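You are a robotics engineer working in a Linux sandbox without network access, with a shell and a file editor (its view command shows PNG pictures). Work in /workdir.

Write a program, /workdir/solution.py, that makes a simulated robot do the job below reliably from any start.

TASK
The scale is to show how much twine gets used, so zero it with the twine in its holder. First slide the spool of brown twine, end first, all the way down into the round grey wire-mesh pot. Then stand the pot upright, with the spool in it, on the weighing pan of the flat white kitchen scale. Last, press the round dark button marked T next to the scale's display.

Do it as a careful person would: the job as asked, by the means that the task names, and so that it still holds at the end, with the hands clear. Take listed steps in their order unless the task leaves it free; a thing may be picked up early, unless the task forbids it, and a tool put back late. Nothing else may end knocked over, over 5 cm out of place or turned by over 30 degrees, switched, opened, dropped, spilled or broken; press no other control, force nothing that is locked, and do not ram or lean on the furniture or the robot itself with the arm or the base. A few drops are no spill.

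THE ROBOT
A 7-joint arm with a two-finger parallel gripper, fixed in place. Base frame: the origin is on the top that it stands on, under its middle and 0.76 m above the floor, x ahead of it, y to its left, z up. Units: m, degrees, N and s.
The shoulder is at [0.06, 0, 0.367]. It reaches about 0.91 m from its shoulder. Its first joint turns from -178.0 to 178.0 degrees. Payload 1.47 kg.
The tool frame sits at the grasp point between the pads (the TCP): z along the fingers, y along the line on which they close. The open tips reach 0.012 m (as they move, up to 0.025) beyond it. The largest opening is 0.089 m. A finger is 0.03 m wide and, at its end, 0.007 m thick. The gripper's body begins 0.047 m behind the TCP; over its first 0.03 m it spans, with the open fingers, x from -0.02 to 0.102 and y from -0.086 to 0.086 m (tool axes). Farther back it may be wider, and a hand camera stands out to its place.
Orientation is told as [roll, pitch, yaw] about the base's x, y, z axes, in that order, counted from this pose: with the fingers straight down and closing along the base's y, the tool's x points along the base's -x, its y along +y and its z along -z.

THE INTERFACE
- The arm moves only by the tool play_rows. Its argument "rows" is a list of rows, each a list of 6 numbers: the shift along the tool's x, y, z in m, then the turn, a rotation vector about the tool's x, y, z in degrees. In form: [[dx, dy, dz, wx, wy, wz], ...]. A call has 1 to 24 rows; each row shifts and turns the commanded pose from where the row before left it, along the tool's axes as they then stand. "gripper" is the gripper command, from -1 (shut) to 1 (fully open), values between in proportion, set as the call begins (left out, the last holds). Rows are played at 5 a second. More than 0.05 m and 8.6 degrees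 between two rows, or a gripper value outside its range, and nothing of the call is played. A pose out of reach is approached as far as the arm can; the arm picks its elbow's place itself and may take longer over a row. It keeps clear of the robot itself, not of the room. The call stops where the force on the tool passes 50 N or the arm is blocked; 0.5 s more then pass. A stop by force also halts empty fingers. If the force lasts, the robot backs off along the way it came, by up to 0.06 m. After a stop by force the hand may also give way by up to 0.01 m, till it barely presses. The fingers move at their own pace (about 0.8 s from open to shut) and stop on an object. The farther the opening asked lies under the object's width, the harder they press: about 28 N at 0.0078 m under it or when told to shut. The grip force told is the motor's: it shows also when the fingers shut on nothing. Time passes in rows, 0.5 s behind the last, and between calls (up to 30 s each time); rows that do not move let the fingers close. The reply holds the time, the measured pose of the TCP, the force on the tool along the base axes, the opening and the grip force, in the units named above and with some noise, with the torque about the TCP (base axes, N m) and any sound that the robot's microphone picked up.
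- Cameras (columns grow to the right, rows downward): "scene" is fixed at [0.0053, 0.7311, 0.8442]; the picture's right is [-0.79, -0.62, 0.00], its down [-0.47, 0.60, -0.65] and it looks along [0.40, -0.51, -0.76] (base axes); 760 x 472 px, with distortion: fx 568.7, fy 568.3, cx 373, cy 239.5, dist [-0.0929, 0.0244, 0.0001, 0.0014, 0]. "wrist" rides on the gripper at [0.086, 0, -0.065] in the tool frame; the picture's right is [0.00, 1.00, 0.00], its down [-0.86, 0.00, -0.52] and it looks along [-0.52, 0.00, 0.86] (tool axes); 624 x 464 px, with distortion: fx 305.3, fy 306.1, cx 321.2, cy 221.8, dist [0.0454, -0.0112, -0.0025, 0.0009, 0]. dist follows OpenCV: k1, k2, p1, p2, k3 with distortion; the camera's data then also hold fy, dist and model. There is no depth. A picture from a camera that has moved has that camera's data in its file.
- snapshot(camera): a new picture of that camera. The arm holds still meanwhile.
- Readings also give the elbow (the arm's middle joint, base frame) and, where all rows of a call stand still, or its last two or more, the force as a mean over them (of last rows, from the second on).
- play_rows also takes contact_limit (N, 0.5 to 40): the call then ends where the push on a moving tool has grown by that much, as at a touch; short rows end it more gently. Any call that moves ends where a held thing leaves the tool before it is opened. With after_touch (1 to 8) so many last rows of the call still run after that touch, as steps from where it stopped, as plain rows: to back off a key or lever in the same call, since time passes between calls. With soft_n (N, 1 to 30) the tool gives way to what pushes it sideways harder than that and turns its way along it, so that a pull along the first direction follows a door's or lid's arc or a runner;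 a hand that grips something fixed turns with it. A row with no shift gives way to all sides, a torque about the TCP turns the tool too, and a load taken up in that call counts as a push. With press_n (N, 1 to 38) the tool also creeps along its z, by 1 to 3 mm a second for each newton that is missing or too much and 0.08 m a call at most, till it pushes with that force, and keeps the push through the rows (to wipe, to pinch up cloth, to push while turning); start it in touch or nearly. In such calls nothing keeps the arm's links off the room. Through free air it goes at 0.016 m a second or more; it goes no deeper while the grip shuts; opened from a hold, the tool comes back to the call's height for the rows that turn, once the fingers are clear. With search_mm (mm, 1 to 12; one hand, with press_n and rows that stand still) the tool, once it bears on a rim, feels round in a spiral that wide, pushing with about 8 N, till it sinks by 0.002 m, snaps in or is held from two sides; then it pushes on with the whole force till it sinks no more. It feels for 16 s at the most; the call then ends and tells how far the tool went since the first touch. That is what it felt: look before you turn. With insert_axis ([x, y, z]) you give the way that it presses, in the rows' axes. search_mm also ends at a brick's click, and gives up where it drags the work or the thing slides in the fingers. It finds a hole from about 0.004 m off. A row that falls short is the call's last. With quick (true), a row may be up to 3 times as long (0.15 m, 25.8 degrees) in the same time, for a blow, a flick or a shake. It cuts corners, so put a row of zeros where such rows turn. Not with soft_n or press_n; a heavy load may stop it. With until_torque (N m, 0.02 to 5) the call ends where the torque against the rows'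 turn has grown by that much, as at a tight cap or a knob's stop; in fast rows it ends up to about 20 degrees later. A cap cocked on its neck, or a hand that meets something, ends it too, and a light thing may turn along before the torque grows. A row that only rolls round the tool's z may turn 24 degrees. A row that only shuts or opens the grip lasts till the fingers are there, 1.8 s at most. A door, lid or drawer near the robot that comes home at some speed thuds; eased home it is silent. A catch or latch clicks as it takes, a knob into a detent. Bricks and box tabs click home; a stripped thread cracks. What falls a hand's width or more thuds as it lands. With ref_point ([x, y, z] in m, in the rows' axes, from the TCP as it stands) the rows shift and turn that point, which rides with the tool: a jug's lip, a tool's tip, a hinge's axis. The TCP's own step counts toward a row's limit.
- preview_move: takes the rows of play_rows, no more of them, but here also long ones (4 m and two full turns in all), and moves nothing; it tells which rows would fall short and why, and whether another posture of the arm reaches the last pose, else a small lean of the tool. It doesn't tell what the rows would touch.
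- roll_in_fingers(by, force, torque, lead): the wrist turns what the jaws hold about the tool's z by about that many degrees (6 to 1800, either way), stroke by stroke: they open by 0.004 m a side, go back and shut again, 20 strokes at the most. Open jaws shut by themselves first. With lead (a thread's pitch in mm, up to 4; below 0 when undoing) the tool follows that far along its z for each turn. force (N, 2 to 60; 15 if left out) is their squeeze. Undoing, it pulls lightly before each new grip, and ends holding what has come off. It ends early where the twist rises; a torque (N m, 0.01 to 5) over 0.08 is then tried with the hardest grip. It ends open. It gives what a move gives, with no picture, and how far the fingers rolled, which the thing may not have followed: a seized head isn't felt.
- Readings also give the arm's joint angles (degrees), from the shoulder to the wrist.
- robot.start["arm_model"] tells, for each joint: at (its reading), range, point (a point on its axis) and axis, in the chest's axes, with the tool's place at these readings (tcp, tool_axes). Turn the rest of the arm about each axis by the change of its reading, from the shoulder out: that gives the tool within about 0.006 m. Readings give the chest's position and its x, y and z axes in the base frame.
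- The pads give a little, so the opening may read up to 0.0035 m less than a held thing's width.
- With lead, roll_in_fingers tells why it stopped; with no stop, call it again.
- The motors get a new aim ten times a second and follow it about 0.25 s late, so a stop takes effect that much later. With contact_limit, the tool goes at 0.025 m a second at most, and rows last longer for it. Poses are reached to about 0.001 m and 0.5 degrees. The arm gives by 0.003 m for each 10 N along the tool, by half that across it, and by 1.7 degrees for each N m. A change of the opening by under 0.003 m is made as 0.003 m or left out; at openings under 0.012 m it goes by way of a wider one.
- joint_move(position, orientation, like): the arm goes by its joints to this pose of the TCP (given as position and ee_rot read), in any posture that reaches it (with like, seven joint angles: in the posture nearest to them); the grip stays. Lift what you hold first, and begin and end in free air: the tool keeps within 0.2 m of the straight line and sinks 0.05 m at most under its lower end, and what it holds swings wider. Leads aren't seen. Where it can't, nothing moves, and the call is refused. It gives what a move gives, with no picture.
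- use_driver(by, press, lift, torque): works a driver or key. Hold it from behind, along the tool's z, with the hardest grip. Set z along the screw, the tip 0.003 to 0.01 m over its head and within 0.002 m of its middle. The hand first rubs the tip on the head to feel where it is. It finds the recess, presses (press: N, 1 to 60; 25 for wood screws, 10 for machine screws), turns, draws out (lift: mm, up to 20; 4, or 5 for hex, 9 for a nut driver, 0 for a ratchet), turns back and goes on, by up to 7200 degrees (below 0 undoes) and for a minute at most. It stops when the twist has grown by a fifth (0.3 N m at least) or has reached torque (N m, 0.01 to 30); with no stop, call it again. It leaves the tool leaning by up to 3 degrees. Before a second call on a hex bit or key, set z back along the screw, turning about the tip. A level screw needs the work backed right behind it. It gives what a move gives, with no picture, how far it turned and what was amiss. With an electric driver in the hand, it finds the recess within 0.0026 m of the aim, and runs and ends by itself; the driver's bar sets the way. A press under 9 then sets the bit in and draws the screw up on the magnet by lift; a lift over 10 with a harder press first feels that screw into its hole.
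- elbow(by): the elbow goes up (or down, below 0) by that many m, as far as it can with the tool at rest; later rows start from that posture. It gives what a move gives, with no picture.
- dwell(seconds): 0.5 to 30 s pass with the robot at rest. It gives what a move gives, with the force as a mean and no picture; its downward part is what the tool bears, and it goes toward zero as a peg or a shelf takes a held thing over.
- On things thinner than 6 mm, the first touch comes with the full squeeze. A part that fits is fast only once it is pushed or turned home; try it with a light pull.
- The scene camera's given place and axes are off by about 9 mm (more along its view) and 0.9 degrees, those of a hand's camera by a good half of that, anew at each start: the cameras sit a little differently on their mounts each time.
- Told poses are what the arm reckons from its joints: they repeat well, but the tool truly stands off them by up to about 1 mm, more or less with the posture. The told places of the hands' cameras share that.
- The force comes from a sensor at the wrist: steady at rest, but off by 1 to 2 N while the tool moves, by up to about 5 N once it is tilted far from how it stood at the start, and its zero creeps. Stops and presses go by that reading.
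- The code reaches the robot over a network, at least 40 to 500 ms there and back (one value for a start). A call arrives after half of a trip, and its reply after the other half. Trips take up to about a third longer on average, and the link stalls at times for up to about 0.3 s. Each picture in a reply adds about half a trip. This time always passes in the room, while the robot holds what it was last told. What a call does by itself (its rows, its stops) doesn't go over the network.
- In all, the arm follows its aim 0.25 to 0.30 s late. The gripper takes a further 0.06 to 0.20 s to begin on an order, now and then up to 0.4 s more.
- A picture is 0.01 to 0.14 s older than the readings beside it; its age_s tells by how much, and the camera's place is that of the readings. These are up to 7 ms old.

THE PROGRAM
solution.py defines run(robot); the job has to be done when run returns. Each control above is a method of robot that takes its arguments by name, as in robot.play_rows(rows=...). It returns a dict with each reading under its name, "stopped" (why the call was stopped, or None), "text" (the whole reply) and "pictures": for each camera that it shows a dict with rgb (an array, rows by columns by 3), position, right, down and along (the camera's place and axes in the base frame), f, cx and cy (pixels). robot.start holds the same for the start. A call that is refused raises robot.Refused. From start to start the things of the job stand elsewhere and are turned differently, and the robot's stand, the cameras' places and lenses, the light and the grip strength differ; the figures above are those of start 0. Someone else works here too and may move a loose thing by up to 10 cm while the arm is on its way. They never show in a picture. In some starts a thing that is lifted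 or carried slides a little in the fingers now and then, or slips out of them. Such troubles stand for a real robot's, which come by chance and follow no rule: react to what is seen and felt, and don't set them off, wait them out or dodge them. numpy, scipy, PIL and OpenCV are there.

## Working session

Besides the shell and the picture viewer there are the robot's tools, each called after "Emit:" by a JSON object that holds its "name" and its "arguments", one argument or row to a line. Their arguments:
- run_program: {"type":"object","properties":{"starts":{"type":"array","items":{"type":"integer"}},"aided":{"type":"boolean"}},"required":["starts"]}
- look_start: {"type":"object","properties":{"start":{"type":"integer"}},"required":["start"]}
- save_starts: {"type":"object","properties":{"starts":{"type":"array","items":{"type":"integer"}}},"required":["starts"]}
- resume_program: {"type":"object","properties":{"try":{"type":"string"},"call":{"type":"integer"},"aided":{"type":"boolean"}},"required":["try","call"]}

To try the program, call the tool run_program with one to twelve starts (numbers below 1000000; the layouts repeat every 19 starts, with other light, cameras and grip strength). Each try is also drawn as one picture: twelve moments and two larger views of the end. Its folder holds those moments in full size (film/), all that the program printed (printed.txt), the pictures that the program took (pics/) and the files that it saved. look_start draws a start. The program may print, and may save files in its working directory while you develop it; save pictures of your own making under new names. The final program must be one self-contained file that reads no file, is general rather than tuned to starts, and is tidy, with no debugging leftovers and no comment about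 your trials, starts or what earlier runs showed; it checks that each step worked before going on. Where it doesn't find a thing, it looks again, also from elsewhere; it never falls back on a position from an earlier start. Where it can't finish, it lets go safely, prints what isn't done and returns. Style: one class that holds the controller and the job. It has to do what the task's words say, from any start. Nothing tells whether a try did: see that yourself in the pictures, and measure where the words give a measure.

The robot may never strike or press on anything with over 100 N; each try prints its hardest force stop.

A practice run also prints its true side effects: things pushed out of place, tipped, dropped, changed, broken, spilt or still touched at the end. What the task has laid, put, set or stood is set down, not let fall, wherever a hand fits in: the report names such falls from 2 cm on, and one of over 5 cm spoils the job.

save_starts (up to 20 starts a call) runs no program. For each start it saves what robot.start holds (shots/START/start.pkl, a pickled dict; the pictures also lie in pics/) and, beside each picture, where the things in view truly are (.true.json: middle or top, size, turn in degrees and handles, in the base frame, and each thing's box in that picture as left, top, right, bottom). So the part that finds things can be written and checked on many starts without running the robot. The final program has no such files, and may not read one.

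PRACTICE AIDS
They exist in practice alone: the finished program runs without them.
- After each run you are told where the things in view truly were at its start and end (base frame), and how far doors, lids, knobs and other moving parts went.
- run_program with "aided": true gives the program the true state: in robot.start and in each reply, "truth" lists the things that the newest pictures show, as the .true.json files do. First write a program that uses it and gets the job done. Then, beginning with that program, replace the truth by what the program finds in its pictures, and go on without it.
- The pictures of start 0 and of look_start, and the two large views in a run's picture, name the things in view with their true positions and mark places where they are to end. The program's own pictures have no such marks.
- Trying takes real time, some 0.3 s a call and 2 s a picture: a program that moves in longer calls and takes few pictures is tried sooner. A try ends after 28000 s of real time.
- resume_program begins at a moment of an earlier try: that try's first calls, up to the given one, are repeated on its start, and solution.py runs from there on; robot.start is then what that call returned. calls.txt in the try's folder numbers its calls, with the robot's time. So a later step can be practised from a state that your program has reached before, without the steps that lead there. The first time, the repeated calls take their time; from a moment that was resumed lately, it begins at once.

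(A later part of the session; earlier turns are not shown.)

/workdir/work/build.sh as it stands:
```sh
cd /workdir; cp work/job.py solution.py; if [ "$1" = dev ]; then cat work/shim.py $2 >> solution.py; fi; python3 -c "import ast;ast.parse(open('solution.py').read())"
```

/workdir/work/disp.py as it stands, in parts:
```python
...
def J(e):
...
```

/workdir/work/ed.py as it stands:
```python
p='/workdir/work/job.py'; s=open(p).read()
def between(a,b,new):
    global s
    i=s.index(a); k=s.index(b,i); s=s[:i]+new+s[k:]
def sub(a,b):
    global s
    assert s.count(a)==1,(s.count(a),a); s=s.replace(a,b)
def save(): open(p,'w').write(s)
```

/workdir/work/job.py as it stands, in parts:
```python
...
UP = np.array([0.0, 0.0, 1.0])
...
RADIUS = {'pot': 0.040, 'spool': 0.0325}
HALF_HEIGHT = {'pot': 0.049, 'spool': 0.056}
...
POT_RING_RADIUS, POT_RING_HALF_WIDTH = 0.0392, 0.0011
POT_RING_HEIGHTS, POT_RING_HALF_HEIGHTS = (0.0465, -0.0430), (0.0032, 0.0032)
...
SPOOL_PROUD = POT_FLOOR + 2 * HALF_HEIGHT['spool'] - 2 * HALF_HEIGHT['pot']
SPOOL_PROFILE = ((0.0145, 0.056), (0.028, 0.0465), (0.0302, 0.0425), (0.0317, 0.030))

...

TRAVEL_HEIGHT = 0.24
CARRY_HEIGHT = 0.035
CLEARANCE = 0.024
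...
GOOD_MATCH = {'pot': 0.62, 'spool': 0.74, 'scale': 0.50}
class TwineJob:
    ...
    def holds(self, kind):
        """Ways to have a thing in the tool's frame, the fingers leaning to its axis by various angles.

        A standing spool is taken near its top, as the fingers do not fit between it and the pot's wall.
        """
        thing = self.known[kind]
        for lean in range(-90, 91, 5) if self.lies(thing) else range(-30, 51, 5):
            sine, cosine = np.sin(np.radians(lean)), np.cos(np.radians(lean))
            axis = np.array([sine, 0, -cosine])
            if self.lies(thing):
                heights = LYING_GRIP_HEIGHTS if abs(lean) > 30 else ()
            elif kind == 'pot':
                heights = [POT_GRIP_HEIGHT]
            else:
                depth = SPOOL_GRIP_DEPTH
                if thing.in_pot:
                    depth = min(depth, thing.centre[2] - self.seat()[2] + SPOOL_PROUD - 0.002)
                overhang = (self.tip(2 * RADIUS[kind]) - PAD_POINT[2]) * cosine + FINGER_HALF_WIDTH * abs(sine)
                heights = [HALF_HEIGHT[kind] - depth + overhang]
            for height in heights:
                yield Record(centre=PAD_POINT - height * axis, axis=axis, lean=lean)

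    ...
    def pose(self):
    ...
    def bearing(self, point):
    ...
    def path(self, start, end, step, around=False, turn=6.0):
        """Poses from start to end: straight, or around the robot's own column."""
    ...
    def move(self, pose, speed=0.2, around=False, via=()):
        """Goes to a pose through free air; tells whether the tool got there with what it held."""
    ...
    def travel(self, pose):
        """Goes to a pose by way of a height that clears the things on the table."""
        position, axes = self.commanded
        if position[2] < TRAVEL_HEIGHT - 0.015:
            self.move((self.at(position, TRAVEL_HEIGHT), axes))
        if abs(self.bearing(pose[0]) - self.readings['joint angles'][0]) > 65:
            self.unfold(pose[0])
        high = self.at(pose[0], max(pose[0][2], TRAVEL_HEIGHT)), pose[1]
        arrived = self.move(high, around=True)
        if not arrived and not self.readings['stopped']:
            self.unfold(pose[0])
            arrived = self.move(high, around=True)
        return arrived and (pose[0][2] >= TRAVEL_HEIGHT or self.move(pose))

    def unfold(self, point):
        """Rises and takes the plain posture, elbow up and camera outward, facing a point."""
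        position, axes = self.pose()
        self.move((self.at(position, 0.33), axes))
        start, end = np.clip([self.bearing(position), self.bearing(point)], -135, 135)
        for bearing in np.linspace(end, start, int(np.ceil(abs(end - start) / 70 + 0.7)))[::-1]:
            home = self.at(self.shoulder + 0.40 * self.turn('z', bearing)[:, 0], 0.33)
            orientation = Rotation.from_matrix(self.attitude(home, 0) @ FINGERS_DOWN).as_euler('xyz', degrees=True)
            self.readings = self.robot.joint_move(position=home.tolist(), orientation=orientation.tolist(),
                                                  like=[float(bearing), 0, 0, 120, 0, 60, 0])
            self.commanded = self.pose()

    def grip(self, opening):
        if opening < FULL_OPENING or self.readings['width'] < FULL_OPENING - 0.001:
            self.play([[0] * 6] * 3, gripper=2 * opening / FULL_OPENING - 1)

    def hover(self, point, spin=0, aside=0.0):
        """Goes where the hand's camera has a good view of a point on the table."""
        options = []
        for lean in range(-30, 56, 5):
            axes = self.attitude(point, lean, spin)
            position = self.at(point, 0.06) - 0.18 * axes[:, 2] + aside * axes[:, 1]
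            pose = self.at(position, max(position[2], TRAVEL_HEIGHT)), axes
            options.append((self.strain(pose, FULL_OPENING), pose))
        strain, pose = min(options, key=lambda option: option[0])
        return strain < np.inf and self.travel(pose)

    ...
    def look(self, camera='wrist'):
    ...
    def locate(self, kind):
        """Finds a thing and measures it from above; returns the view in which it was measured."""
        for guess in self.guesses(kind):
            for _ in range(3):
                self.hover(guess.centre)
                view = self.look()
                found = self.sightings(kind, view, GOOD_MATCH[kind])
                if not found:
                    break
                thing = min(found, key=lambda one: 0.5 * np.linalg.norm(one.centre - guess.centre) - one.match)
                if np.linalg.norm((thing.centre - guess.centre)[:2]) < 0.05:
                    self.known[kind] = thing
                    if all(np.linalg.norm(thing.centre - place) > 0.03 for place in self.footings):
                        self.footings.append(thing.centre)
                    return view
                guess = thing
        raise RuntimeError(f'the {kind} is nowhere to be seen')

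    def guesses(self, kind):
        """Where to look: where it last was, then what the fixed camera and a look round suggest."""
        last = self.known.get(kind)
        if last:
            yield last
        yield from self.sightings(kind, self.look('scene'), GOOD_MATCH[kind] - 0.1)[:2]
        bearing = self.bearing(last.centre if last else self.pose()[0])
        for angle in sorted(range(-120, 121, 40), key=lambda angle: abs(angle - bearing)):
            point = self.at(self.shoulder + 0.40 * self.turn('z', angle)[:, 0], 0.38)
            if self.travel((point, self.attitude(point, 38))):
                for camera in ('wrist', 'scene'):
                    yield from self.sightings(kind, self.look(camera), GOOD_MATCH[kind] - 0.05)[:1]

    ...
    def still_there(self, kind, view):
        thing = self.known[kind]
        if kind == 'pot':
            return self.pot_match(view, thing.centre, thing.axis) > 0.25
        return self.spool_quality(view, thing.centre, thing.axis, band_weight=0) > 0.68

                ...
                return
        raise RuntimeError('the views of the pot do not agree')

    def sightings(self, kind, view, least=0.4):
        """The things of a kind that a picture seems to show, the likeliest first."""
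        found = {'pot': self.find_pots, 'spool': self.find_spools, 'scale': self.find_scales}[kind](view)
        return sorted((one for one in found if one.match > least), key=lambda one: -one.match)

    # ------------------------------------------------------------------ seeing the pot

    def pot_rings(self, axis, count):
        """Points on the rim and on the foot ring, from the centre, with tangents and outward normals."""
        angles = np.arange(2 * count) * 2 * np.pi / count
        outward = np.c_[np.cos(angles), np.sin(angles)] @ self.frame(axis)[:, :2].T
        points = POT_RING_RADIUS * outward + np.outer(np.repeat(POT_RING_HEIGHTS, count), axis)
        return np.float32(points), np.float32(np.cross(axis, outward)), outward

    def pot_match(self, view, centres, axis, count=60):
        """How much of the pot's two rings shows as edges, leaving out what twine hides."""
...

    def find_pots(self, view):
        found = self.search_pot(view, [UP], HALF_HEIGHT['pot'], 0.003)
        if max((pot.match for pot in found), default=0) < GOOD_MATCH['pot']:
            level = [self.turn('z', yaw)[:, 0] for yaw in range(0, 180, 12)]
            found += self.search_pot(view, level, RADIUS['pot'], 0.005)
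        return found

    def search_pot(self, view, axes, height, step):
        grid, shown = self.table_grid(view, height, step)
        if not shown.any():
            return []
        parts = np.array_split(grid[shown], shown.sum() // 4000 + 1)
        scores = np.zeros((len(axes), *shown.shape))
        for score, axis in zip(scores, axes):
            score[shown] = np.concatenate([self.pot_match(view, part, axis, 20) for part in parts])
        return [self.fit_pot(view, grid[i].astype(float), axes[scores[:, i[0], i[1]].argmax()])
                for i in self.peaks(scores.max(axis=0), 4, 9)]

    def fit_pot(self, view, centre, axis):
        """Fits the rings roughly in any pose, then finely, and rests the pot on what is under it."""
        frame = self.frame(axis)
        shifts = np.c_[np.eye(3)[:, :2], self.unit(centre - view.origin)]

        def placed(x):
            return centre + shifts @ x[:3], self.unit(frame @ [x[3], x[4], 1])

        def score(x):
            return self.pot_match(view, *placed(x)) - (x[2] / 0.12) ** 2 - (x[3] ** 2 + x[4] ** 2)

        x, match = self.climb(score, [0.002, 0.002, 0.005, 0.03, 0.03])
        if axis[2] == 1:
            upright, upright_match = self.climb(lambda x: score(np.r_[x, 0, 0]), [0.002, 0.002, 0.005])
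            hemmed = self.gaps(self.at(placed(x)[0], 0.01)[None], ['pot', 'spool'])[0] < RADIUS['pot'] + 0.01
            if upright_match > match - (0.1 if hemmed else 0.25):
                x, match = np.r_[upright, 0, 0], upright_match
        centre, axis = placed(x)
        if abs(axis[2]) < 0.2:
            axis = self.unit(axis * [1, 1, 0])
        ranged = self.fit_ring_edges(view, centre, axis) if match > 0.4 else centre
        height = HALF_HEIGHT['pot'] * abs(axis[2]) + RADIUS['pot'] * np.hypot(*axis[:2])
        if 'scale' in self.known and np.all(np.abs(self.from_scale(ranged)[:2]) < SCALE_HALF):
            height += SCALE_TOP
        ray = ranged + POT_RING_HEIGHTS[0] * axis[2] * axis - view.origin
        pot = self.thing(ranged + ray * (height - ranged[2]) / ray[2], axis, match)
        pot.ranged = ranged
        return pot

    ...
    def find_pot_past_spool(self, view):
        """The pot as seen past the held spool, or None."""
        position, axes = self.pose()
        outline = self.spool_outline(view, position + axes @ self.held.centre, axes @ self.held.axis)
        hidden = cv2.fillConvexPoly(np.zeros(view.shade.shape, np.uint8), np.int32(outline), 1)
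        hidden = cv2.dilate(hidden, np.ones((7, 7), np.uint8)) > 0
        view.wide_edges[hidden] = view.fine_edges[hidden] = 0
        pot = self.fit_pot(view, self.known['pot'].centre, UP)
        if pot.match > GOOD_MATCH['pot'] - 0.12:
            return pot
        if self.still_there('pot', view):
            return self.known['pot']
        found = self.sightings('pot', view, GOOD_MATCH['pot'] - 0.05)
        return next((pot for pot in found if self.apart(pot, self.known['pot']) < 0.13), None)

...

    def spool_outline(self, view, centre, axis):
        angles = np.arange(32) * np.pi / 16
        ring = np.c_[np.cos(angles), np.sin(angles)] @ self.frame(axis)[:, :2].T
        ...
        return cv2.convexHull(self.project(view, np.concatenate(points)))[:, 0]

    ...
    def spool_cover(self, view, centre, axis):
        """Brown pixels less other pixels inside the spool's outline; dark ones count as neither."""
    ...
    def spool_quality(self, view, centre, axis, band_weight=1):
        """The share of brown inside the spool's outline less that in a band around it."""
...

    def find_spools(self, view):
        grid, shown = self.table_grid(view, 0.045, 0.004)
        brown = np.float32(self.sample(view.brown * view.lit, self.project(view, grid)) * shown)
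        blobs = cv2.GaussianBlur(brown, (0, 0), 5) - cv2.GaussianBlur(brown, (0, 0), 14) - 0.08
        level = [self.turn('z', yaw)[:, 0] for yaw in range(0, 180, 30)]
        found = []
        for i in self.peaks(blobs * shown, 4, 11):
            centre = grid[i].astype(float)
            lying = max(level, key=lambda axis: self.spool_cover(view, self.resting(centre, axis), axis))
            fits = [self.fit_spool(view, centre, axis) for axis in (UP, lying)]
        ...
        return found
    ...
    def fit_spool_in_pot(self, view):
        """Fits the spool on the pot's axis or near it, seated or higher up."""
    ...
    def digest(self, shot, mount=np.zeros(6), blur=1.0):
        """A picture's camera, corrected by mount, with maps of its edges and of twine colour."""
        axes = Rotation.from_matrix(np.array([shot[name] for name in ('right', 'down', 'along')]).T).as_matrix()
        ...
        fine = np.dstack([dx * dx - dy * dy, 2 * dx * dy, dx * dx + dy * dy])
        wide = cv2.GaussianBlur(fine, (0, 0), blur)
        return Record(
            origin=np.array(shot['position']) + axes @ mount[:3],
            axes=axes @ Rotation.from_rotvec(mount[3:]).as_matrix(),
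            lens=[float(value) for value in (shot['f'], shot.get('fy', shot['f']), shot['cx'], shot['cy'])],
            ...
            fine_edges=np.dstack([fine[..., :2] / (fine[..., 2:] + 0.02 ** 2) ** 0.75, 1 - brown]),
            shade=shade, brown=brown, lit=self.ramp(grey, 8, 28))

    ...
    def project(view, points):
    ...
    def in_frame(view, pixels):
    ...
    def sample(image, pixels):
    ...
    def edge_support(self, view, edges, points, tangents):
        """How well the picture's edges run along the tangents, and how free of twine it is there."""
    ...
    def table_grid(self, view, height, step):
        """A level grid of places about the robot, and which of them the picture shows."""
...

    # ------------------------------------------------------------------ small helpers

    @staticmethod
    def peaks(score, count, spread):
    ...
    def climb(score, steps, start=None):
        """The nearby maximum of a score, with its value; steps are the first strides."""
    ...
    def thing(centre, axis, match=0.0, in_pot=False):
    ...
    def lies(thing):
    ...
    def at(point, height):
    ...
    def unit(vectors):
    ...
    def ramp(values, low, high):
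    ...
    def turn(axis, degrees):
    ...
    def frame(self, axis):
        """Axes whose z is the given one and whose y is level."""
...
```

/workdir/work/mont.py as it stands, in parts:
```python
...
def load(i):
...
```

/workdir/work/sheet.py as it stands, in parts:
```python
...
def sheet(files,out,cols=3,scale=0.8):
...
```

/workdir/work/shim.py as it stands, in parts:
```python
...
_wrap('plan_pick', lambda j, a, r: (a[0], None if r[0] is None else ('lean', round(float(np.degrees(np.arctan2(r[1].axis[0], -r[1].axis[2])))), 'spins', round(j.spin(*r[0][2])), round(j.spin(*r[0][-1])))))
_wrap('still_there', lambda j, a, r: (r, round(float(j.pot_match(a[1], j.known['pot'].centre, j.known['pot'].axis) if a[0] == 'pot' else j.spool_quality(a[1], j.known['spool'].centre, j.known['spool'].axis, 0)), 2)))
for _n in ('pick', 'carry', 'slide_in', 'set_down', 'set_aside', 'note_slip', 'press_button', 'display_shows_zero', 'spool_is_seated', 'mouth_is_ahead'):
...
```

View /workdir/work/c.png

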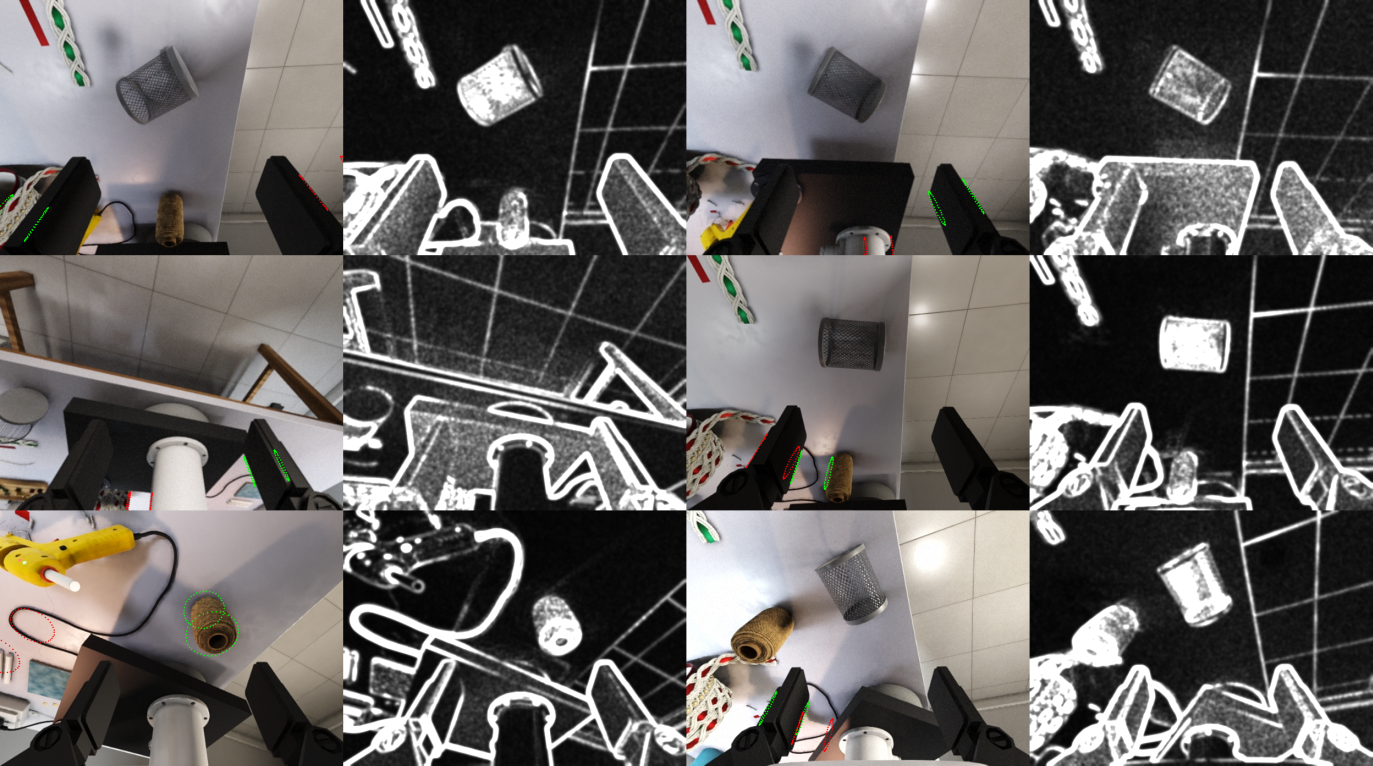

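```bash
cd /workdir && cat > work/potstat.py <<'E'
import sys; sys.path.insert(0,'/workdir/work')
from disp import *
def fine(j,view,centre,axis):
    count=60
    points, tangents, outward = j.pot_rings(axis, count)
    across = j.unit(np.cross(tangents, centre + points - view.origin))
    half = (POT_RING_HALF_WIDTH * np.abs((across * outward).sum(axis=1)) + np.repeat(POT_RING_HALF_HEIGHTS, count) * np.abs(across @ axis))
    edges = np.float32([points + side * half[:, None] * across for side in (1, -1)])
    s,free=j.edge_support(view, view.fine_edges, np.float32(centre)+edges, tangents)
    s=np.sqrt(np.maximum(s,0).prod(axis=0)); return s[:count].mean(), s[count:].mean()
out=[]
for f in sorted(glob.glob('/workdir/runs/01[125678]_*/log.pkl'))[int(sys.argv[1])::2]:
    L=pickle.load(open(f,'rb'))
    for k,e in enumerate(L):
        if e['cam']!='wrist' or not e['tag'].startswith('locate') or 'pen pot' not in e['truth']: continue
        if k%2: continue
        j=J(e); v=j.digest(e['pic'],e['mount'],2.0); T=e['truth']['pen pot']
        for p in j.search_pot(v,[UP],HALF_HEIGHT['pot'],.003):
            if p.match>.5: out.append((f.split('/')[-2],k,float(np.linalg.norm(p.centre-T['centre'])),float(p.match),*fine(j,v,p.ranged,p.axis),float(p.ranged[2]-p.centre[2]),float(np.linalg.norm((p.centre-v.origin)[:2])),e['mount'].any()))
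pickle.dump(out,open(f'/tmp/ps{sys.argv[1]}.pkl','wb'))
E
time (python3 work/potstat.py 0 & python3 work/potstat.py 1; wait); python3 - <<'E'
import pickle,numpy as np
o=pickle.load(open('/tmp/ps0.pkl','rb'))+pickle.load(open('/tmp/ps1.pkl','rb'))
A=np.array([x[2:] for x in o],float); np.set_printoptions(precision=3,suppress=True)
t=A[(A[:,0]<.02)&(A[:,5]<.15)]; f=A[A[:,0]>.03]
print(len(t),len(f)); print(np.percentile(t,[0,1,5,50,100],axis=0))
print(np.percentile(A[(A[:,0]<.02)&(A[:,5]>=.15)],[0,1,5,50,100],axis=0))
for x in sorted([x for x in o if x[2]>.03],key=lambda x:-x[3])[:14]: print(x[:2],np.array(x[2:],float))
E
```

```text
121 52
[[ 0.     0.756  0.143  0.06  -0.027  0.014  0.   ]
 [ 0.     0.766  0.164  0.064 -0.011  0.019  0.   ]
 [ 0.     0.799  0.203  0.092 -0.007  0.036  0.   ]
 [ 0.001  0.855  0.308  0.178 -0.     0.083  1.   ]
 [ 0.013  0.913  0.447  0.299  0.014  0.147  1.   ]]
[[ 0.     0.67   0.208  0.105 -0.003  0.171  1.   ]
 [ 0.001  0.697  0.209  0.109 -0.003  0.177  1.   ]
 [ 0.001  0.778  0.211  0.13  -0.002  0.196  1.   ]
 [ 0.003  0.888  0.228  0.228  0.002  0.239  1.   ]
 [ 0.003  0.896  0.319  0.251  0.003  0.245  1.   ]]
('017_start4', 10) [ 0.394  0.691  0.153  0.093 -0.04   0.102  1.   ]
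('018_start4', 12) [ 0.373  0.687  0.151  0.084 -0.042  0.102  1.   ]
('016_start5', 12) [ 0.11   0.681  0.129  0.098 -0.048  0.098  1.   ]
('018_start11', 36) [ 0.172  0.639  0.138  0.117 -0.047  0.109  1.   ]
('015_start13', 16) [ 0.133  0.638  0.199  0.082 -0.045  0.076  1.   ]
('018_start4', 24) [ 0.219  0.631  0.174  0.065 -0.047  0.076  1.   ]
('011_start10', 10) [ 0.114  0.629  0.169  0.055 -0.044  0.071  1.   ]
('016_start7', 12) [ 0.139  0.628  0.118  0.06  -0.048  0.088  1.   ]
('018_start10', 12) [ 0.335  0.612  0.117  0.063 -0.035  0.133  1.   ]
('018_start10', 54) [ 0.329  0.612  0.057  0.086 -0.008  0.262  1.   ]
('017_start11', 10) [ 0.15   0.611  0.156  0.058 -0.05   0.09   1.   ]
('015_start13', 12) [ 0.13   0.61   0.196  0.076 -0.046  0.076  1.   ]
('017_start10', 10) [ 0.318  0.606  0.121  0.066 -0.038  0.111  1.   ]
('018_start11', 28) [ 0.176  0.606  0.138  0.08  -0.045  0.11   1.   ]
real	1m29.558s
user	2m35.081s
sys	0m1.593s
```

```bash
cd /workdir/work && python3 - <<'E'
from ed import *
between("    def find_pots(","        if not shown.any():\n            return []",'''    def find_pots(self, view):
        """Standing pots by their rings; failing that, lying ones wherever there is a patch of mesh."""
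        found = self.search_pot(view, [UP], *self.table_grid(view, HALF_HEIGHT['pot'], 0.003))
        if max((pot.match for pot in found), default=0) < GOOD_MATCH['pot']:
            level = [self.turn('z', yaw)[:, 0] for yaw in range(0, 180, 9)]
            grid, patches = self.patches(view, view.grain, RADIUS['pot'])
            found += self.search_pot(view, level, grid, patches > 0.42)
        return found

    def search_pot(self, view, axes, grid, shown):
''')
sub("""        pot = self.thing(ranged + ray * (height - ranged[2]) / ray[2], axis, match)
""","""        off_level = (height - ranged[2]) / ray[2]
        pot = self.thing(ranged + off_level * ray, axis, match - 1.6 * max(abs(off_level) - 0.07, 0))
""")
sub("""        grid, shown = self.table_grid(view, 0.045, 0.004)
        brown = np.float32(self.sample(view.brown * view.lit, self.project(view, grid)) * shown)
        blobs = cv2.GaussianBlur(brown, (0, 0), 5) - cv2.GaussianBlur(brown, (0, 0), 14) - 0.08
""","""        grid, patches = self.patches(view, view.brown * view.lit, 0.045)
""")
sub("self.peaks(blobs * shown, 4, 11)","self.peaks(patches - 0.08, 4, 11)")
sub("""    # ------------------------------------------------------------------ small helpers
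""",'''    def patches(self, view, image, height):
        """A level grid, and how much each place looks like the middle of a hand-sized patch of the image."""
        grid, shown = self.table_grid(view, height, 0.004)
        flat = np.float32(self.sample(image, self.project(view, grid)) * shown)
        return grid, (cv2.GaussianBlur(flat, (0, 0), 5) - cv2.GaussianBlur(flat, (0, 0), 14)) * shown

    # ------------------------------------------------------------------ small helpers
''')
sub("""        wide = cv2.GaussianBlur(fine, (0, 0), blur)
""","""        wide = cv2.GaussianBlur(fine, (0, 0), blur)
        rough = cv2.GaussianBlur(np.abs(shade - cv2.GaussianBlur(shade, (0, 0), 1.5)), (0, 0), 2)
        grain = self.ramp(rough / np.percentile(rough, 25), 2, 4) * self.ramp(grey, 25, 50)
""")
sub("shade=shade, brown=brown, lit=","shade=shade, grain=np.float32(grain), brown=brown, lit=")
sub("with maps of its edges and of twine colour","with maps of its edges, grain and twine colour")
save()
E
cat > /tmp/t.py <<'E'
import sys; sys.path.insert(0,'/workdir/work')
from disp import *
ims=[]
for d in (10,16,4,11):
    L=pickle.load(open(f'/workdir/runs/018_start{d}/log.pkl','rb'))
    for k,e in enumerate(L):
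        if e['truth']['pen pot']['tilt']<45 or k>45: continue
        j=J(e); v=j.digest(e['pic'],e['mount'],2.0) if e['cam']=='wrist' else j.digest(e['pic']); T=np.array(e['truth']['pen pot']['centre'])
        ps=j.sightings('pot',v,.45); px=j.project(v,T[None])[0]
        vis=bool(j.in_frame(v,px))
        if ps or (vis and e['cam']=='wrist'): print(d,k,e['cam'][0],px.round() if vis else '',[(round(float(p.match),2),int(1e3*np.linalg.norm(p.centre-T)),round(float(abs(p.axis[2])),1)) for p in ps[:3]])
E
python3 /tmp/t.py
```

```text
10 9 w [321. 299.] [(0.75, 1, 0.0)]
10 10 w [288. 156.] [(0.84, 525, 0.0), (0.84, 515, 0.0), (0.7, 3, 0.0)]
10 11 w  [(0.49, 693, 1.0)]
10 12 w  [(0.6, 817, 0.0), (0.58, 655, 0.0), (0.58, 888, 0.0)]
10 13 s [390. 272.] [(0.74, 9, 0.0), (0.6, 340, 1.0)]
10 14 w [ 82. 372.] [(0.56, 876, 0.0), (0.51, 779, 1.0), (0.49, 805, 0.0)]
10 15 w  [(0.86, 708, 0.0), (0.62, 644, 0.0)]
10 16 w  [(0.69, 779, 0.0), (0.55, 129, 0.0), (0.52, 785, 0.0)]
10 17 w [237. 409.] [(0.58, 59, 0.0), (0.49, 402, 0.0)]
10 18 w  [(0.79, 271, 0.0), (0.7, 360, 0.0)]
10 19 w  [(0.47, 401, 0.0)]
10 20 w [311. 199.] [(0.64, 0, 0.0), (0.59, 437, 0.0)]
10 21 w [320. 135.] [(0.82, 519, 0.0), (0.8, 491, 0.0), (0.63, 1, 0.0)]
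10 22 w  [(0.6, 693, 1.0), (0.53, 325, 1.0), (0.49, 807, 1.0)]
10 23 w  [(0.6, 688, 0.0), (0.57, 331, 1.0), (0.57, 344, 0.0)]
10 24 s [390. 272.] [(0.73, 9, 0.0), (0.59, 330, 1.0)]
10 25 w [237. 408.] [(0.47, 402, 0.0), (0.47, 402, 0.0)]
10 26 w  [(0.85, 268, 0.0), (0.73, 293, 0.0)]
10 27 w  [(0.67, 691, 1.0), (0.51, 331, 1.0)]
10 28 w [ 69. 295.] [(0.66, 6, 0.0)]
10 29 w [188. 382.] [(0.6, 167, 0.0), (0.54, 58, 0.0)]
10 32 s [390. 272.] [(0.68, 9, 0.0), (0.6, 339, 1.0)]
10 33 w [237. 410.] [(0.56, 88, 0.0), (0.48, 403, 0.0), (0.48, 401, 0.0)]
10 34 w  [(0.84, 285, 0.0), (0.76, 301, 0.0), (0.66, 364, 0.0)]
10 35 w  [(0.45, 330, 1.0)]
10 36 w [555. 280.] [(0.54, 8, 0.0), (0.51, 75, 1.0)]
10 37 w [402. 412.] [(0.6, 40, 0.0)]
10 38 w [217. 226.] [(0.77, 3, 0.0), (0.49, 381, 0.0)]
10 39 w  [(0.47, 342, 1.0)]
10 40 s [390. 272.] [(0.75, 10, 0.0), (0.6, 330, 1.0)]
10 41 w  [(0.5, 794, 0.0), (0.47, 395, 0.0)]
10 42 w  [(0.63, 429, 0.0), (0.6, 324, 0.0), (0.55, 778, 0.0)]
10 43 w  [(0.64, 689, 1.0)]
10 45 w [ 65. 446.] [(0.48, 814, 1.0)]
16 12 s [255. 326.] [(0.6, 207, 1.0)]
16 13 w [288. 119.] []
16 14 w [292. 157.] [(0.49, 4, 0.0)]
16 15 w [ 30. 290.] []
16 16 w [194. 462.] [(0.49, 672, 0.0)]
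16 17 s [255. 326.] [(0.72, 564, 1.0), (0.61, 207, 1.0), (0.53, 550, 1.0)]
4 9 w [351. 275.] []
4 10 w [302. 162.] [(0.73, 637, 0.0), (0.51, 296, 0.0), (0.48, 367, 1.0)]
4 11 w  [(0.57, 377, 1.0), (0.53, 676, 1.0), (0.49, 374, 0.0)]
4 12 w  [(0.53, 373, 1.0), (0.48, 672, 1.0)]
4 13 w  [(0.61, 654, 1.0), (0.49, 483, 1.0), (0.48, 798, 1.0)]
4 14 w  [(0.53, 643, 1.0), (0.51, 600, 1.0)]
4 15 w  [(0.73, 959, 0.0), (0.48, 898, 1.0), (0.46, 680, 1.0)]
4 16 w  [(0.48, 671, 1.0)]
4 17 w  [(0.66, 838, 0.0), (0.55, 830, 0.0), (0.48, 416, 0.0)]
4 18 w  [(0.72, 252, 0.2), (0.45, 693, 1.0)]
4 19 s [296. 244.] [(0.64, 811, 0.0), (0.62, 229, 1.0), (0.55, 227, 0.3)]
4 20 w  [(0.51, 685, 0.0), (0.48, 697, 0.0)]
4 21 w  [(0.73, 201, 0.0), (0.57, 495, 0.0), (0.55, 470, 0.0)]
4 23 w [343. 168.] [(0.61, 220, 1.0), (0.59, 216, 1.0), (0.57, 3, 0.0)]
4 24 w  [(0.52, 679, 0.0), (0.5, 694, 0.0), (0.46, 219, 1.0)]
4 28 w  [(0.53, 674, 0.0)]
4 29 w  [(0.5, 490, 0.0)]
4 31 s [296. 244.] [(0.65, 1114, 0.0), (0.52, 116, 1.0)]
4 32 w [461. 359.] [(0.47, 48, 0.0), (0.46, 281, 0.0)]
4 33 w [442. 419.] []
4 34 w [520. 402.] []
4 35 w [349. 343.] []
11 11 s [401. 251.] [(0.64, 167, 1.0), (0.56, 595, 1.0), (0.51, 525, 1.0)]
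11 12 w [308. 117.] []
11 13 w [303. 138.] [(0.63, 2, 0.0), (0.51, 481, 1.0), (0.45, 190, 0.0)]
11 14 w [620. 269.] [(0.49, 615, 1.0)]
11 15 w [262.  49.] [(0.52, 176, 0.0)]
11 16 s [401. 251.] [(0.66, 167, 1.0), (0.57, 590, 1.0), (0.51, 524, 1.0)]
11 17 w [493. 185.] [(0.69, 2, 0.0), (0.49, 517, 1.0), (0.45, 173, 1.0)]
11 18 w [ 27. 164.] [(0.59, 254, 0.0), (0.59, 5, 0.0)]
11 19 w [571. 140.] [(0.53, 2, 0.0)]
11 20 w [484. 439.] []
11 21 w [605.  98.] [(0.53, 40, 0.0)]
11 22 w [ 21. 230.] [(0.59, 732, 0.9), (0.49, 10, 0.0)]
11 23 w [235. 331.] [(0.47, 0, 0.0)]
11 24 w [ 70. 301.] []
11 25 w [127. 414.] []
11 26 w [ 50. 120.] [(0.67, 212, 0.0), (0.57, 5, 0.0), (0.48, 603, 0.0)]
11 27 s [401. 251.] [(0.66, 167, 1.0), (0.56, 595, 1.0), (0.51, 525, 1.0)]
11 28 w [494. 184.] [(0.69, 2, 0.0), (0.48, 542, 1.0)]
11 29 w [ 28. 161.] [(0.62, 4, 0.0), (0.59, 255, 0.0)]
11 30 w [570. 137.] [(0.52, 2, 0.0)]
11 31 w [400. 326.] [(0.76, 383, 0.0), (0.59, 6, 0.0), (0.48, 168, 1.0)]
11 32 w [416. 377.] [(0.62, 656, 0.0)]
11 33 w [268. 228.] [(0.7, 1, 0.0), (0.5, 483, 1.0), (0.49, 400, 1.0)]
11 34 w [542. 165.] [(0.65, 2, 0.0)]
11 35 s [401. 251.] [(0.63, 168, 1.0), (0.57, 590, 1.0), (0.51, 524, 1.0)]
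11 36 w [495. 184.] [(0.68, 1, 0.0), (0.46, 172, 1.0)]
11 37 w [518. 234.] [(0.66, 2, 0.0)]
11 38 w [580. 292.] [(0.47, 165, 0.0)]
11 39 w [501. 190.] [(0.63, 2, 0.0), (0.6, 165, 0.0)]
11 40 w [507. 172.] [(0.67, 2, 0.0)]
11 41 w [ 17. 166.] [(0.62, 771, 0.9), (0.47, 551, 1.0)]
11 43 s [401. 251.] [(0.83, 759, 0.0), (0.61, 144, 0.0), (0.54, 584, 1.0)]
```

```bash
cd /workdir/work && python3 - <<'E'
from ed import *
import ed,re
sub("SPOOL_PROFILE = ((0.0145, 0.056), (0.028, 0.0465), (0.0302, 0.0425), (0.0317, 0.030))",
    "PROFILE = {'pot': ((0.040, 0.049),),\n           'spool': ((0.0145, 0.056), (0.028, 0.0465), (0.0302, 0.0425), (0.0317, 0.030))}")
between("    def spool_outline(","    def find_spools(","")
sub("""    # ------------------------------------------------------------------ seeing the pot
""",'''    # ------------------------------------------------------------------ outlines

    def outline(self, view, kind, centre, axis):
        angles = np.arange(32) * np.pi / 16
        ring = np.c_[np.cos(angles), np.sin(angles)] @ self.frame(axis)[:, :2].T
        points = [centre + radius * ring + end * height * axis for radius, height in PROFILE[kind] for end in (1, -1)]
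        return cv2.convexHull(self.project(view, np.concatenate(points)))[:, 0]

    @staticmethod
    def silhouette(view, outline, margin=0):
        """A soft mask of a convex outline, and the part of the picture that the mask covers."""
        size = np.array(view.shade.shape[::-1])
        low = np.clip(np.floor(outline.min(axis=0)) - margin - 1, 0, size - 1).astype(int)
        high = np.clip(np.ceil(outline.max(axis=0)) + margin + 2, low + 1, size).astype(int)
        mask = np.zeros((high - low)[::-1], np.uint8)
        cv2.fillConvexPoly(mask, np.int32((outline - low) * 16), 255, cv2.LINE_AA, 4)
        return mask / np.float32(255), np.s_[low[1]:high[1], low[0]:high[0]]

    def cover(self, view, kind, centre, axis):
        """Pixels inside a thing's outline that look like it, less the others; dark ones count as neither."""
        mask, part = self.silhouette(view, self.outline(view, kind, centre, axis))
        return float((mask * (2 * view.like[kind][part] - 1) * view.lit[part]).sum())

    def fill(self, view, kind, centre, axis, band_weight=1):
        """The share inside a thing's outline that looks like it, less that share in a band around it."""
        outline = self.outline(view, kind, centre, axis)
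        area = cv2.contourArea(outline)
        margin = int(min(0.15 * np.sqrt(area), 15)) + 1
        mask, part = self.silhouette(view, outline, margin)
        band = cv2.dilate(mask, cv2.getStructuringElement(cv2.MORPH_ELLIPSE, (2 * margin + 1,) * 2)) - mask
        like = view.like[kind][part] * view.lit[part]
        inside = (mask * like).sum() / max((mask * view.lit[part]).sum(), 0.4 * area, 1)
        return float(inside - band_weight * (band * like).sum() / max(band.sum(), 1))

    # ------------------------------------------------------------------ seeing the pot
''')
s=ed.s
s=s.replace("self.spool_outline(view, ","self.outline(view, 'spool', ").replace("self.spool_cover(view, ","self.cover(view, 'spool', ").replace("self.spool_quality(view, ","self.fill(view, 'spool', ")
s=s.replace("view.brown * view.lit","view.like['spool'] * view.lit").replace("view.brown","view.like['spool']").replace("view.grain","view.like['pot']")
s=s.replace("shade=shade, grain=np.float32(grain), brown=brown, lit=","shade=shade, like={'pot': np.float32(grain), 'spool': brown}, lit=")
ed.s=s
between("    def find_pots(","    def fit_pot(",'''    def find_pots(self, view):
        """Standing pots by their rings; failing that, lying ones wherever there is a patch of mesh."""
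        grid, shown = self.table_grid(view, HALF_HEIGHT['pot'], 0.003)
        if not shown.any():
            return []
        parts = np.array_split(grid[shown], shown.sum() // 4000 + 1)
        score = np.zeros(shown.shape)
        score[shown] = np.concatenate([self.pot_match(view, part, UP, 20) for part in parts])
        found = [self.fit_pot(view, grid[i].astype(float), UP) for i in self.peaks(score, 4, 9)]
        if all(pot.match < GOOD_MATCH['pot'] for pot in found):
            grid, patches = self.patches(view, view.like['pot'], RADIUS['pot'])
            found += [self.fit_lying_pot(view, grid[i].astype(float)) for i in self.peaks(patches - 0.3, 5, 11)]
        return found

    def fit_lying_pot(self, view, centre):
        """Fits the outline to the patch of mesh, then the rings to its edges."""
        def placed(x):
            return centre + [x[0], x[1], 0], self.turn('z', x[2])[:, 0]

        def score(x):
            return self.fill(view, 'pot', *placed(x)) + self.pot_match(view, *placed(x))

        x, _ = max((self.climb(score, [0.004, 0.004, 10], [0, 0, yaw]) for yaw in range(0, 180, 30)),
                   key=lambda fit: fit[1])
        pot = self.fit_pot(view, *placed(x))
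        pot.ring,pot.fl=pot.match,self.fill(view, 'pot', pot.centre, pot.axis)
        pot.match = 0.5 * pot.match + 0.7 * self.fill(view, 'pot', pot.centre, pot.axis)
        return pot

''')
save()
E
sed -i "s/j.spool_quality(a\[1\], /j.fill(a[1], 'spool', /" shim.py
cat > /tmp/t.py <<'E'
import sys; sys.path.insert(0,'/workdir/work')
from disp import *
tr=[];fa=[]
for d in ((10,16),(4,11))[int(sys.argv[1])]:
    L=pickle.load(open(f'/workdir/runs/018_start{d}/log.pkl','rb'))
    for k,e in enumerate(L):
        if e['truth']['pen pot']['tilt']<45 or k>45: continue
        j=J(e); v=j.digest(e['pic'],e['mount'],2.0) if e['cam']=='wrist' else j.digest(e['pic']); T=np.array(e['truth']['pen pot']['centre'])
        ps=[p for p in j.sightings('pot',v,.2) if hasattr(p,'ring')]; px=j.project(v,T[None])[0]
        central=e['cam']=='wrist' and abs(px[0]-312)<150 and 80<px[1]<260
        for p in ps:
            er=np.linalg.norm(p.centre-T); S=np.linalg.norm(p.centre-e['truth']['cord spool']['centre'])
            (tr if er<.02 else fa).append((round(float(p.match),2),round(float(p.ring),2),round(p.fl,2),f"{d}:{k}{e['cam'][0]}",int(er*1e3),'C' if central else '','S' if S<.05 else ''))
        if central and not any(np.linalg.norm(p.centre-T)<.02 for p in ps): print('missed',d,k,e['tag'])
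print('TRUE',*[t for t in sorted(tr) if t[5]],sep='\n'); print([t[0] for t in sorted(tr) if not t[5]]); print('FALSE',*sorted(fa)[-7:],sep='\n')
E
time (python3 /tmp/t.py 0 > /tmp/o0 & python3 /tmp/t.py 1 > /tmp/o1; wait); cat /tmp/o0 /tmp/o1
```

```text
TRUE
(0.57, 0.58, 0.4, '10:10w', 10, 'C', '')
(0.69, 0.64, 0.52, '10:20w', 0, 'C', '')
(0.72, 0.82, 0.44, '16:13w', 1, 'C', '')
(0.74, 0.5, 0.7, '16:14w', 1, 'C', '')
(0.74, 0.77, 0.51, '10:38w', 3, 'C', '')
(0.82, 0.63, 0.73, '10:21w', 1, 'C', '')
[0.48, 0.69, 0.7, 0.71, 0.71, 0.85]
FALSE
(0.73, 0.47, 0.71, '10:41w', 408, '', '')
(0.78, 0.82, 0.53, '10:21w', 470, 'C', '')
(0.79, 0.58, 0.72, '10:20w', 434, 'C', '')
(0.79, 0.82, 0.53, '10:21w', 466, 'C', '')
(0.82, 0.73, 0.64, '10:16w', 787, '', '')
(0.82, 0.74, 0.65, '10:10w', 564, 'C', '')
(0.88, 0.77, 0.72, '16:12s', 211, '', 'S')
missed 4 10 locate<work
TRUE
(0.51, 0.57, 0.33, '4:23w', 3, 'C', '')
(0.6, 0.89, 0.22, '11:12w', 2, 'C', '')
(0.85, 0.7, 0.71, '11:33w', 1, 'C', '')
(0.88, 0.63, 0.81, '11:13w', 1, 'C', '')
[0.45, 0.51, 0.56, 0.58, 0.61, 0.61, 0.66, 0.69, 0.69, 0.7, 0.73, 0.74, 0.75, 0.77, 0.8, 0.81, 0.81, 0.82, 0.83, 0.86]
FALSE
(0.69, 0.73, 0.47, '4:21w', 204, '', 'S')
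(0.72, 0.55, 0.64, '4:28w', 672, '', '')
(0.73, 0.49, 0.7, '11:29w', 221, '', '')
(0.73, 0.5, 0.69, '11:18w', 220, '', '')
(0.73, 0.68, 0.55, '11:26w', 216, '', '')
(0.74, 0.34, 0.81, '11:14w', 159, '', 'S')
(0.76, 0.38, 0.82, '4:22w', 211, '', 'S')
real	7m13.520s
user	11m53.838s
sys	0m0.900s
```

```bash
cd /workdir/work && python3 - <<'E'
from ed import *
between("        rough = cv2.GaussianBlur(","        return Record(\n            origin","""        rough = np.sqrt(np.maximum(wide[..., 2] - np.hypot(wide[..., 0], wide[..., 1]), 0))
        grain = self.ramp(rough / np.percentile(rough, 30), 1.8, 3.2) * self.ramp(grey, 15, 35)
""")
save()
E
cat > /tmp/t2.py <<'E'
import sys; sys.path.insert(0,'/workdir/work')
from disp import *
ims=[]
for d,ks in (('018_start10',(10,)),('018_start16',(14,)),('018_start4',(10,23)),('018_start11',(12,)),('016_start7',(20,))):
    L=pickle.load(open(f'/workdir/runs/{d}/log.pkl','rb'))
    for k in ks:
        e=L[k]; j=J(e); v=j.digest(e['pic'],e['mount'],2.0)
        im=cv2.cvtColor(e['pic']['rgb'],cv2.COLOR_RGB2BGR)
        ims+= [im,np.uint8(v.like['pot']*255)[...,None].repeat(3,2)]
sheet(ims,'/workdir/work/c.png',4,.5)
E
python3 /tmp/t2.py
```

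```text
(no output)
```

View /workdir/work/c.png

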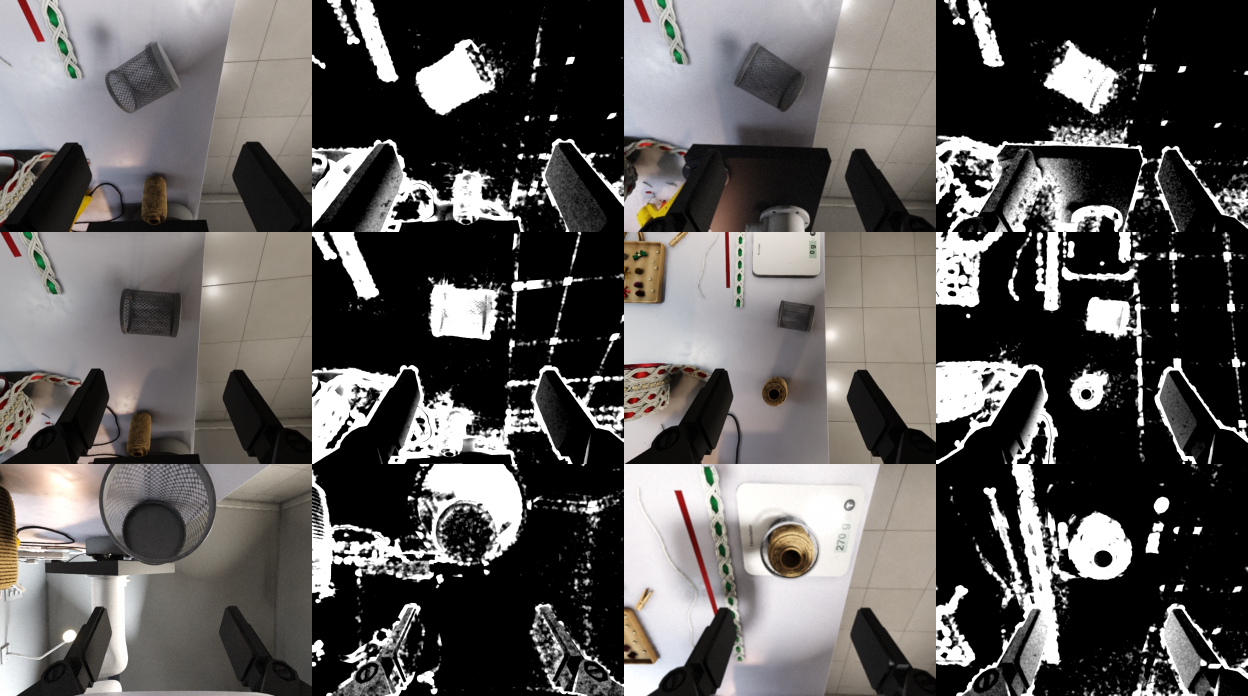

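```bash
cd /workdir/work && python3 - <<'E'
from ed import *
sub("np.percentile(rough, 30), 1.8, 3.2)","np.percentile(rough, 30), 2.5, 5)")
sub("""            found += [self.fit_lying_pot(view, grid[i].astype(float)) for i in self.peaks(patches - 0.3, 5, 11)]
""","""            patches *= self.unit(grid - view.origin)[..., 2] < -0.75
            found += [self.fit_lying_pot(view, grid[i].astype(float)) for i in self.peaks(patches - 0.35, 3, 11)]
""")
sub("""        x, _ = max((self.climb(score, [0.004, 0.004, 10], [0, 0, yaw]) for yaw in range(0, 180, 30)),
                   key=lambda fit: fit[1])
        pot = self.fit_pot(view, *placed(x))
""","""        starts = [[x, y, yaw] for x in (-0.008, 0, 0.008) for y in (-0.008, 0, 0.008) for yaw in range(0, 180, 12)]
        pot = self.fit_pot(view, *placed(self.climb(score, [0.003, 0.003, 5], max(starts, key=score))[0]))
""")
save()
E
time (OMP_NUM_THREADS=1 python3 /tmp/t.py 0 > /tmp/o0 & OMP_NUM_THREADS=1 python3 /tmp/t.py 1 > /tmp/o1; wait); cat /tmp/o0 /tmp/o1
```

```text
missed 16 13 <lambda><g
TRUE
(0.75, 0.5, 0.71, '16:14w', 1, 'C', '')
(0.82, 0.64, 0.71, '10:20w', 1, 'C', '')
(0.82, 0.77, 0.61, '10:38w', 3, 'C', '')
(0.84, 0.63, 0.75, '10:10w', 3, 'C', '')
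(0.9, 0.63, 0.83, '10:21w', 1, 'C', '')
[0.49, 0.72, 0.73, 0.78, 0.81, 0.82, 0.93]
FALSE
(0.56, 0.46, 0.47, '10:24s', 324, '', 'S')
(0.62, 0.42, 0.58, '10:12w', 340, '', 'S')
(0.62, 0.42, 0.58, '10:23w', 338, '', 'S')
(0.68, 0.5, 0.61, '10:35w', 339, '', 'S')
(0.72, 0.66, 0.56, '10:32s', 346, '', 'S')
(0.73, 0.65, 0.58, '10:40s', 347, '', 'S')
(0.75, 0.57, 0.67, '10:20w', 420, 'C', '')
missed 11 12 <lambda><g
TRUE
(0.7, 0.57, 0.6, '4:23w', 3, 'C', '')
(0.81, 0.54, 0.78, '4:10w', 1, 'C', '')
(0.92, 0.63, 0.86, '11:13w', 2, 'C', '')
(0.92, 0.7, 0.82, '11:33w', 1, 'C', '')
(0.92, 0.7, 0.82, '11:33w', 1, 'C', '')
[0.54, 0.66, 0.67, 0.74, 0.74, 0.77, 0.83, 0.84, 0.84, 0.84, 0.88, 0.88, 0.9, 0.93, 0.94, 0.94, 0.94]
FALSE
(0.64, 0.74, 0.39, '4:27w', 293, '', '')
(0.66, 0.46, 0.61, '11:15w', 182, '', 'S')
(0.67, 0.49, 0.61, '4:26w', 233, '', 'S')
(0.69, 0.63, 0.53, '11:31w', 512, '', '')
(0.7, 0.53, 0.63, '11:38w', 161, '', 'S')
(0.75, 0.49, 0.73, '4:11w', 374, '', 'S')
(0.83, 0.55, 0.79, '4:19s', 227, '', 'S')
real	1m54.343s
user	2m41.666s
sys	0m0.861s
```

```bash
cd /workdir/work && python3 - <<'E'
from ed import *
between("        if all(pot.match < GOOD_MATCH['pot'] for pot in found):","    def fit_lying_pot(","""        if 'pot' in self.known and all(pot.match < GOOD_MATCH['pot'] for pot in found):
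            grid, patches = self.patches(view, view.like['pot'], RADIUS['pot'])
            patches *= self.unit(grid - view.origin)[..., 2] < -0.75
            patches *= np.linalg.norm(grid - self.known['pot'].centre, axis=2) < 0.25
            bare = [] if 'spool' in self.parts('pot') else [self.known.get('spool')]
            for i in self.peaks(patches - 0.35, 3, 11):
                if all(np.linalg.norm(grid[i] - spool.centre) > 0.05 for spool in bare if spool):
                    found.append(self.fit_lying_pot(view, grid[i].astype(float)))
        return found

""")
sub('"""Standing pots by their rings; failing that, lying ones wherever there is a patch of mesh."""','"""Standing pots by their rings; failing that, a patch of mesh lying near where the pot stood."""')
sub("""        pot.ring,pot.fl=pot.match,self.fill(view, 'pot', pot.centre, pot.axis)
        pot.match = 0.5 * pot.match + 0.7 * self.fill""","""        pot.match = 0.5 * pot.match + 0.65 * self.fill""")
sub("""        if kind == 'pot':
            now = self.fit_pot(view, thing.centre, thing.axis)
        elif thing.in_pot:
            now = self.fit_spool_in_pot(view)
        elif self.lies(thing):
            return thing if self.still_there(kind, view) else None
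""","""        if self.lies(thing):
            return thing if self.still_there(kind, view) else None
        if kind == 'pot':
            now = self.fit_pot(view, thing.centre, thing.axis)
        elif thing.in_pot:
            now = self.fit_spool_in_pot(view)
""")
sub("""            self.readings = self.robot.joint_move(position=home.tolist(), orientation=orientation.tolist(),
                                                  like=[float(bearing), 0, 0, 120, 0, 60, 0])
""","""            try:
                self.readings = self.robot.joint_move(position=home.tolist(), orientation=orientation.tolist(),
                                                      like=[float(bearing), 0, 0, 120, 0, 60, 0])
            except self.robot.Refused:
                continue
""")
between("        for guess in self.guesses(kind):","                    self.known[kind] = thing\n","""        for guess in self.guesses(kind):
            height = TRAVEL_HEIGHT if guess is self.known.get(kind) else LOOKOUT_HEIGHT
            for _ in range(3):
                self.hover(guess.centre, height=height)
                view = self.look()
                found = self.sightings(kind, view, GOOD_MATCH[kind])
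                if not found:
                    break
                thing = min(found, key=lambda one: 0.5 * np.linalg.norm(one.centre - guess.centre) - one.match)
                if height == TRAVEL_HEIGHT and np.linalg.norm((thing.centre - guess.centre)[:2]) < 0.05:
""")
sub("                guess = thing\n","                guess, height = thing, TRAVEL_HEIGHT\n")
sub("def hover(self, point, spin=0, aside=0.0):","def hover(self, point, spin=0, aside=0.0, height=TRAVEL_HEIGHT):")
sub("            position = self.at(point, 0.06) - 0.18 * axes[:, 2] + aside * axes[:, 1]\n            pose = self.at(position, max(position[2], TRAVEL_HEIGHT)), axes\n",
    "            pose = self.at(point - (height - 0.06) * axes[:, 2] + aside * axes[:, 1], height), axes\n")
sub("TRAVEL_HEIGHT = 0.24\n","TRAVEL_HEIGHT, LOOKOUT_HEIGHT = 0.24, 0.35\n")
sub("self.turn('z', angle)[:, 0], 0.38)","self.turn('z', angle)[:, 0], LOOKOUT_HEIGHT)")
between("        position, axes = self.commanded\n        if position[2] < TRAVEL_HEIGHT - 0.015:","        arrived = self.move(high, around=True)\n        if not arrived","""        position, axes = self.commanded
        high = self.at(pose[0], max(pose[0][2], TRAVEL_HEIGHT)), pose[1]
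        if position[2] < high[0][2] - 0.015:
            self.move((self.at(position, high[0][2]), axes))
        if abs(self.bearing(pose[0]) - self.readings['joint angles'][0]) > 65:
            self.unfold(pose[0])
""")
save()
E
sed -n '/def travel/,/def grip/p' job.py; cd ..;  bash work/build.sh dev /tmp/pre.py
```

```text
    def travel(self, pose):
        """Goes to a pose by way of a height that clears the things on the table."""
        position, axes = self.commanded
        high = self.at(pose[0], max(pose[0][2], TRAVEL_HEIGHT)), pose[1]
        if position[2] < high[0][2] - 0.015:
            self.move((self.at(position, high[0][2]), axes))
        if abs(self.bearing(pose[0]) - self.readings['joint angles'][0]) > 65:
            self.unfold(pose[0])
        arrived = self.move(high, around=True)
        if not arrived and not self.readings['stopped']:
            self.unfold(pose[0])
            arrived = self.move(high, around=True)
        return arrived and (pose[0][2] >= TRAVEL_HEIGHT or self.move(pose))

    def unfold(self, point):
        """Rises and takes the plain posture, elbow up and camera outward, facing a point."""
        position, axes = self.pose()
        self.move((self.at(position, 0.33), axes))
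        start, end = np.clip([self.bearing(position), self.bearing(point)], -135, 135)
        for bearing in np.linspace(end, start, int(np.ceil(abs(end - start) / 70 + 0.7)))[::-1]:
            home = self.at(self.shoulder + 0.40 * self.turn('z', bearing)[:, 0], 0.33)
            orientation = Rotation.from_matrix(self.attitude(home, 0) @ FINGERS_DOWN).as_euler('xyz', degrees=True)
            try:
                self.readings = self.robot.joint_move(position=home.tolist(), orientation=orientation.tolist(),
                                                      like=[float(bearing), 0, 0, 120, 0, 60, 0])
            except self.robot.Refused:
                continue
            self.commanded = self.pose()

    def grip(self, opening):
```

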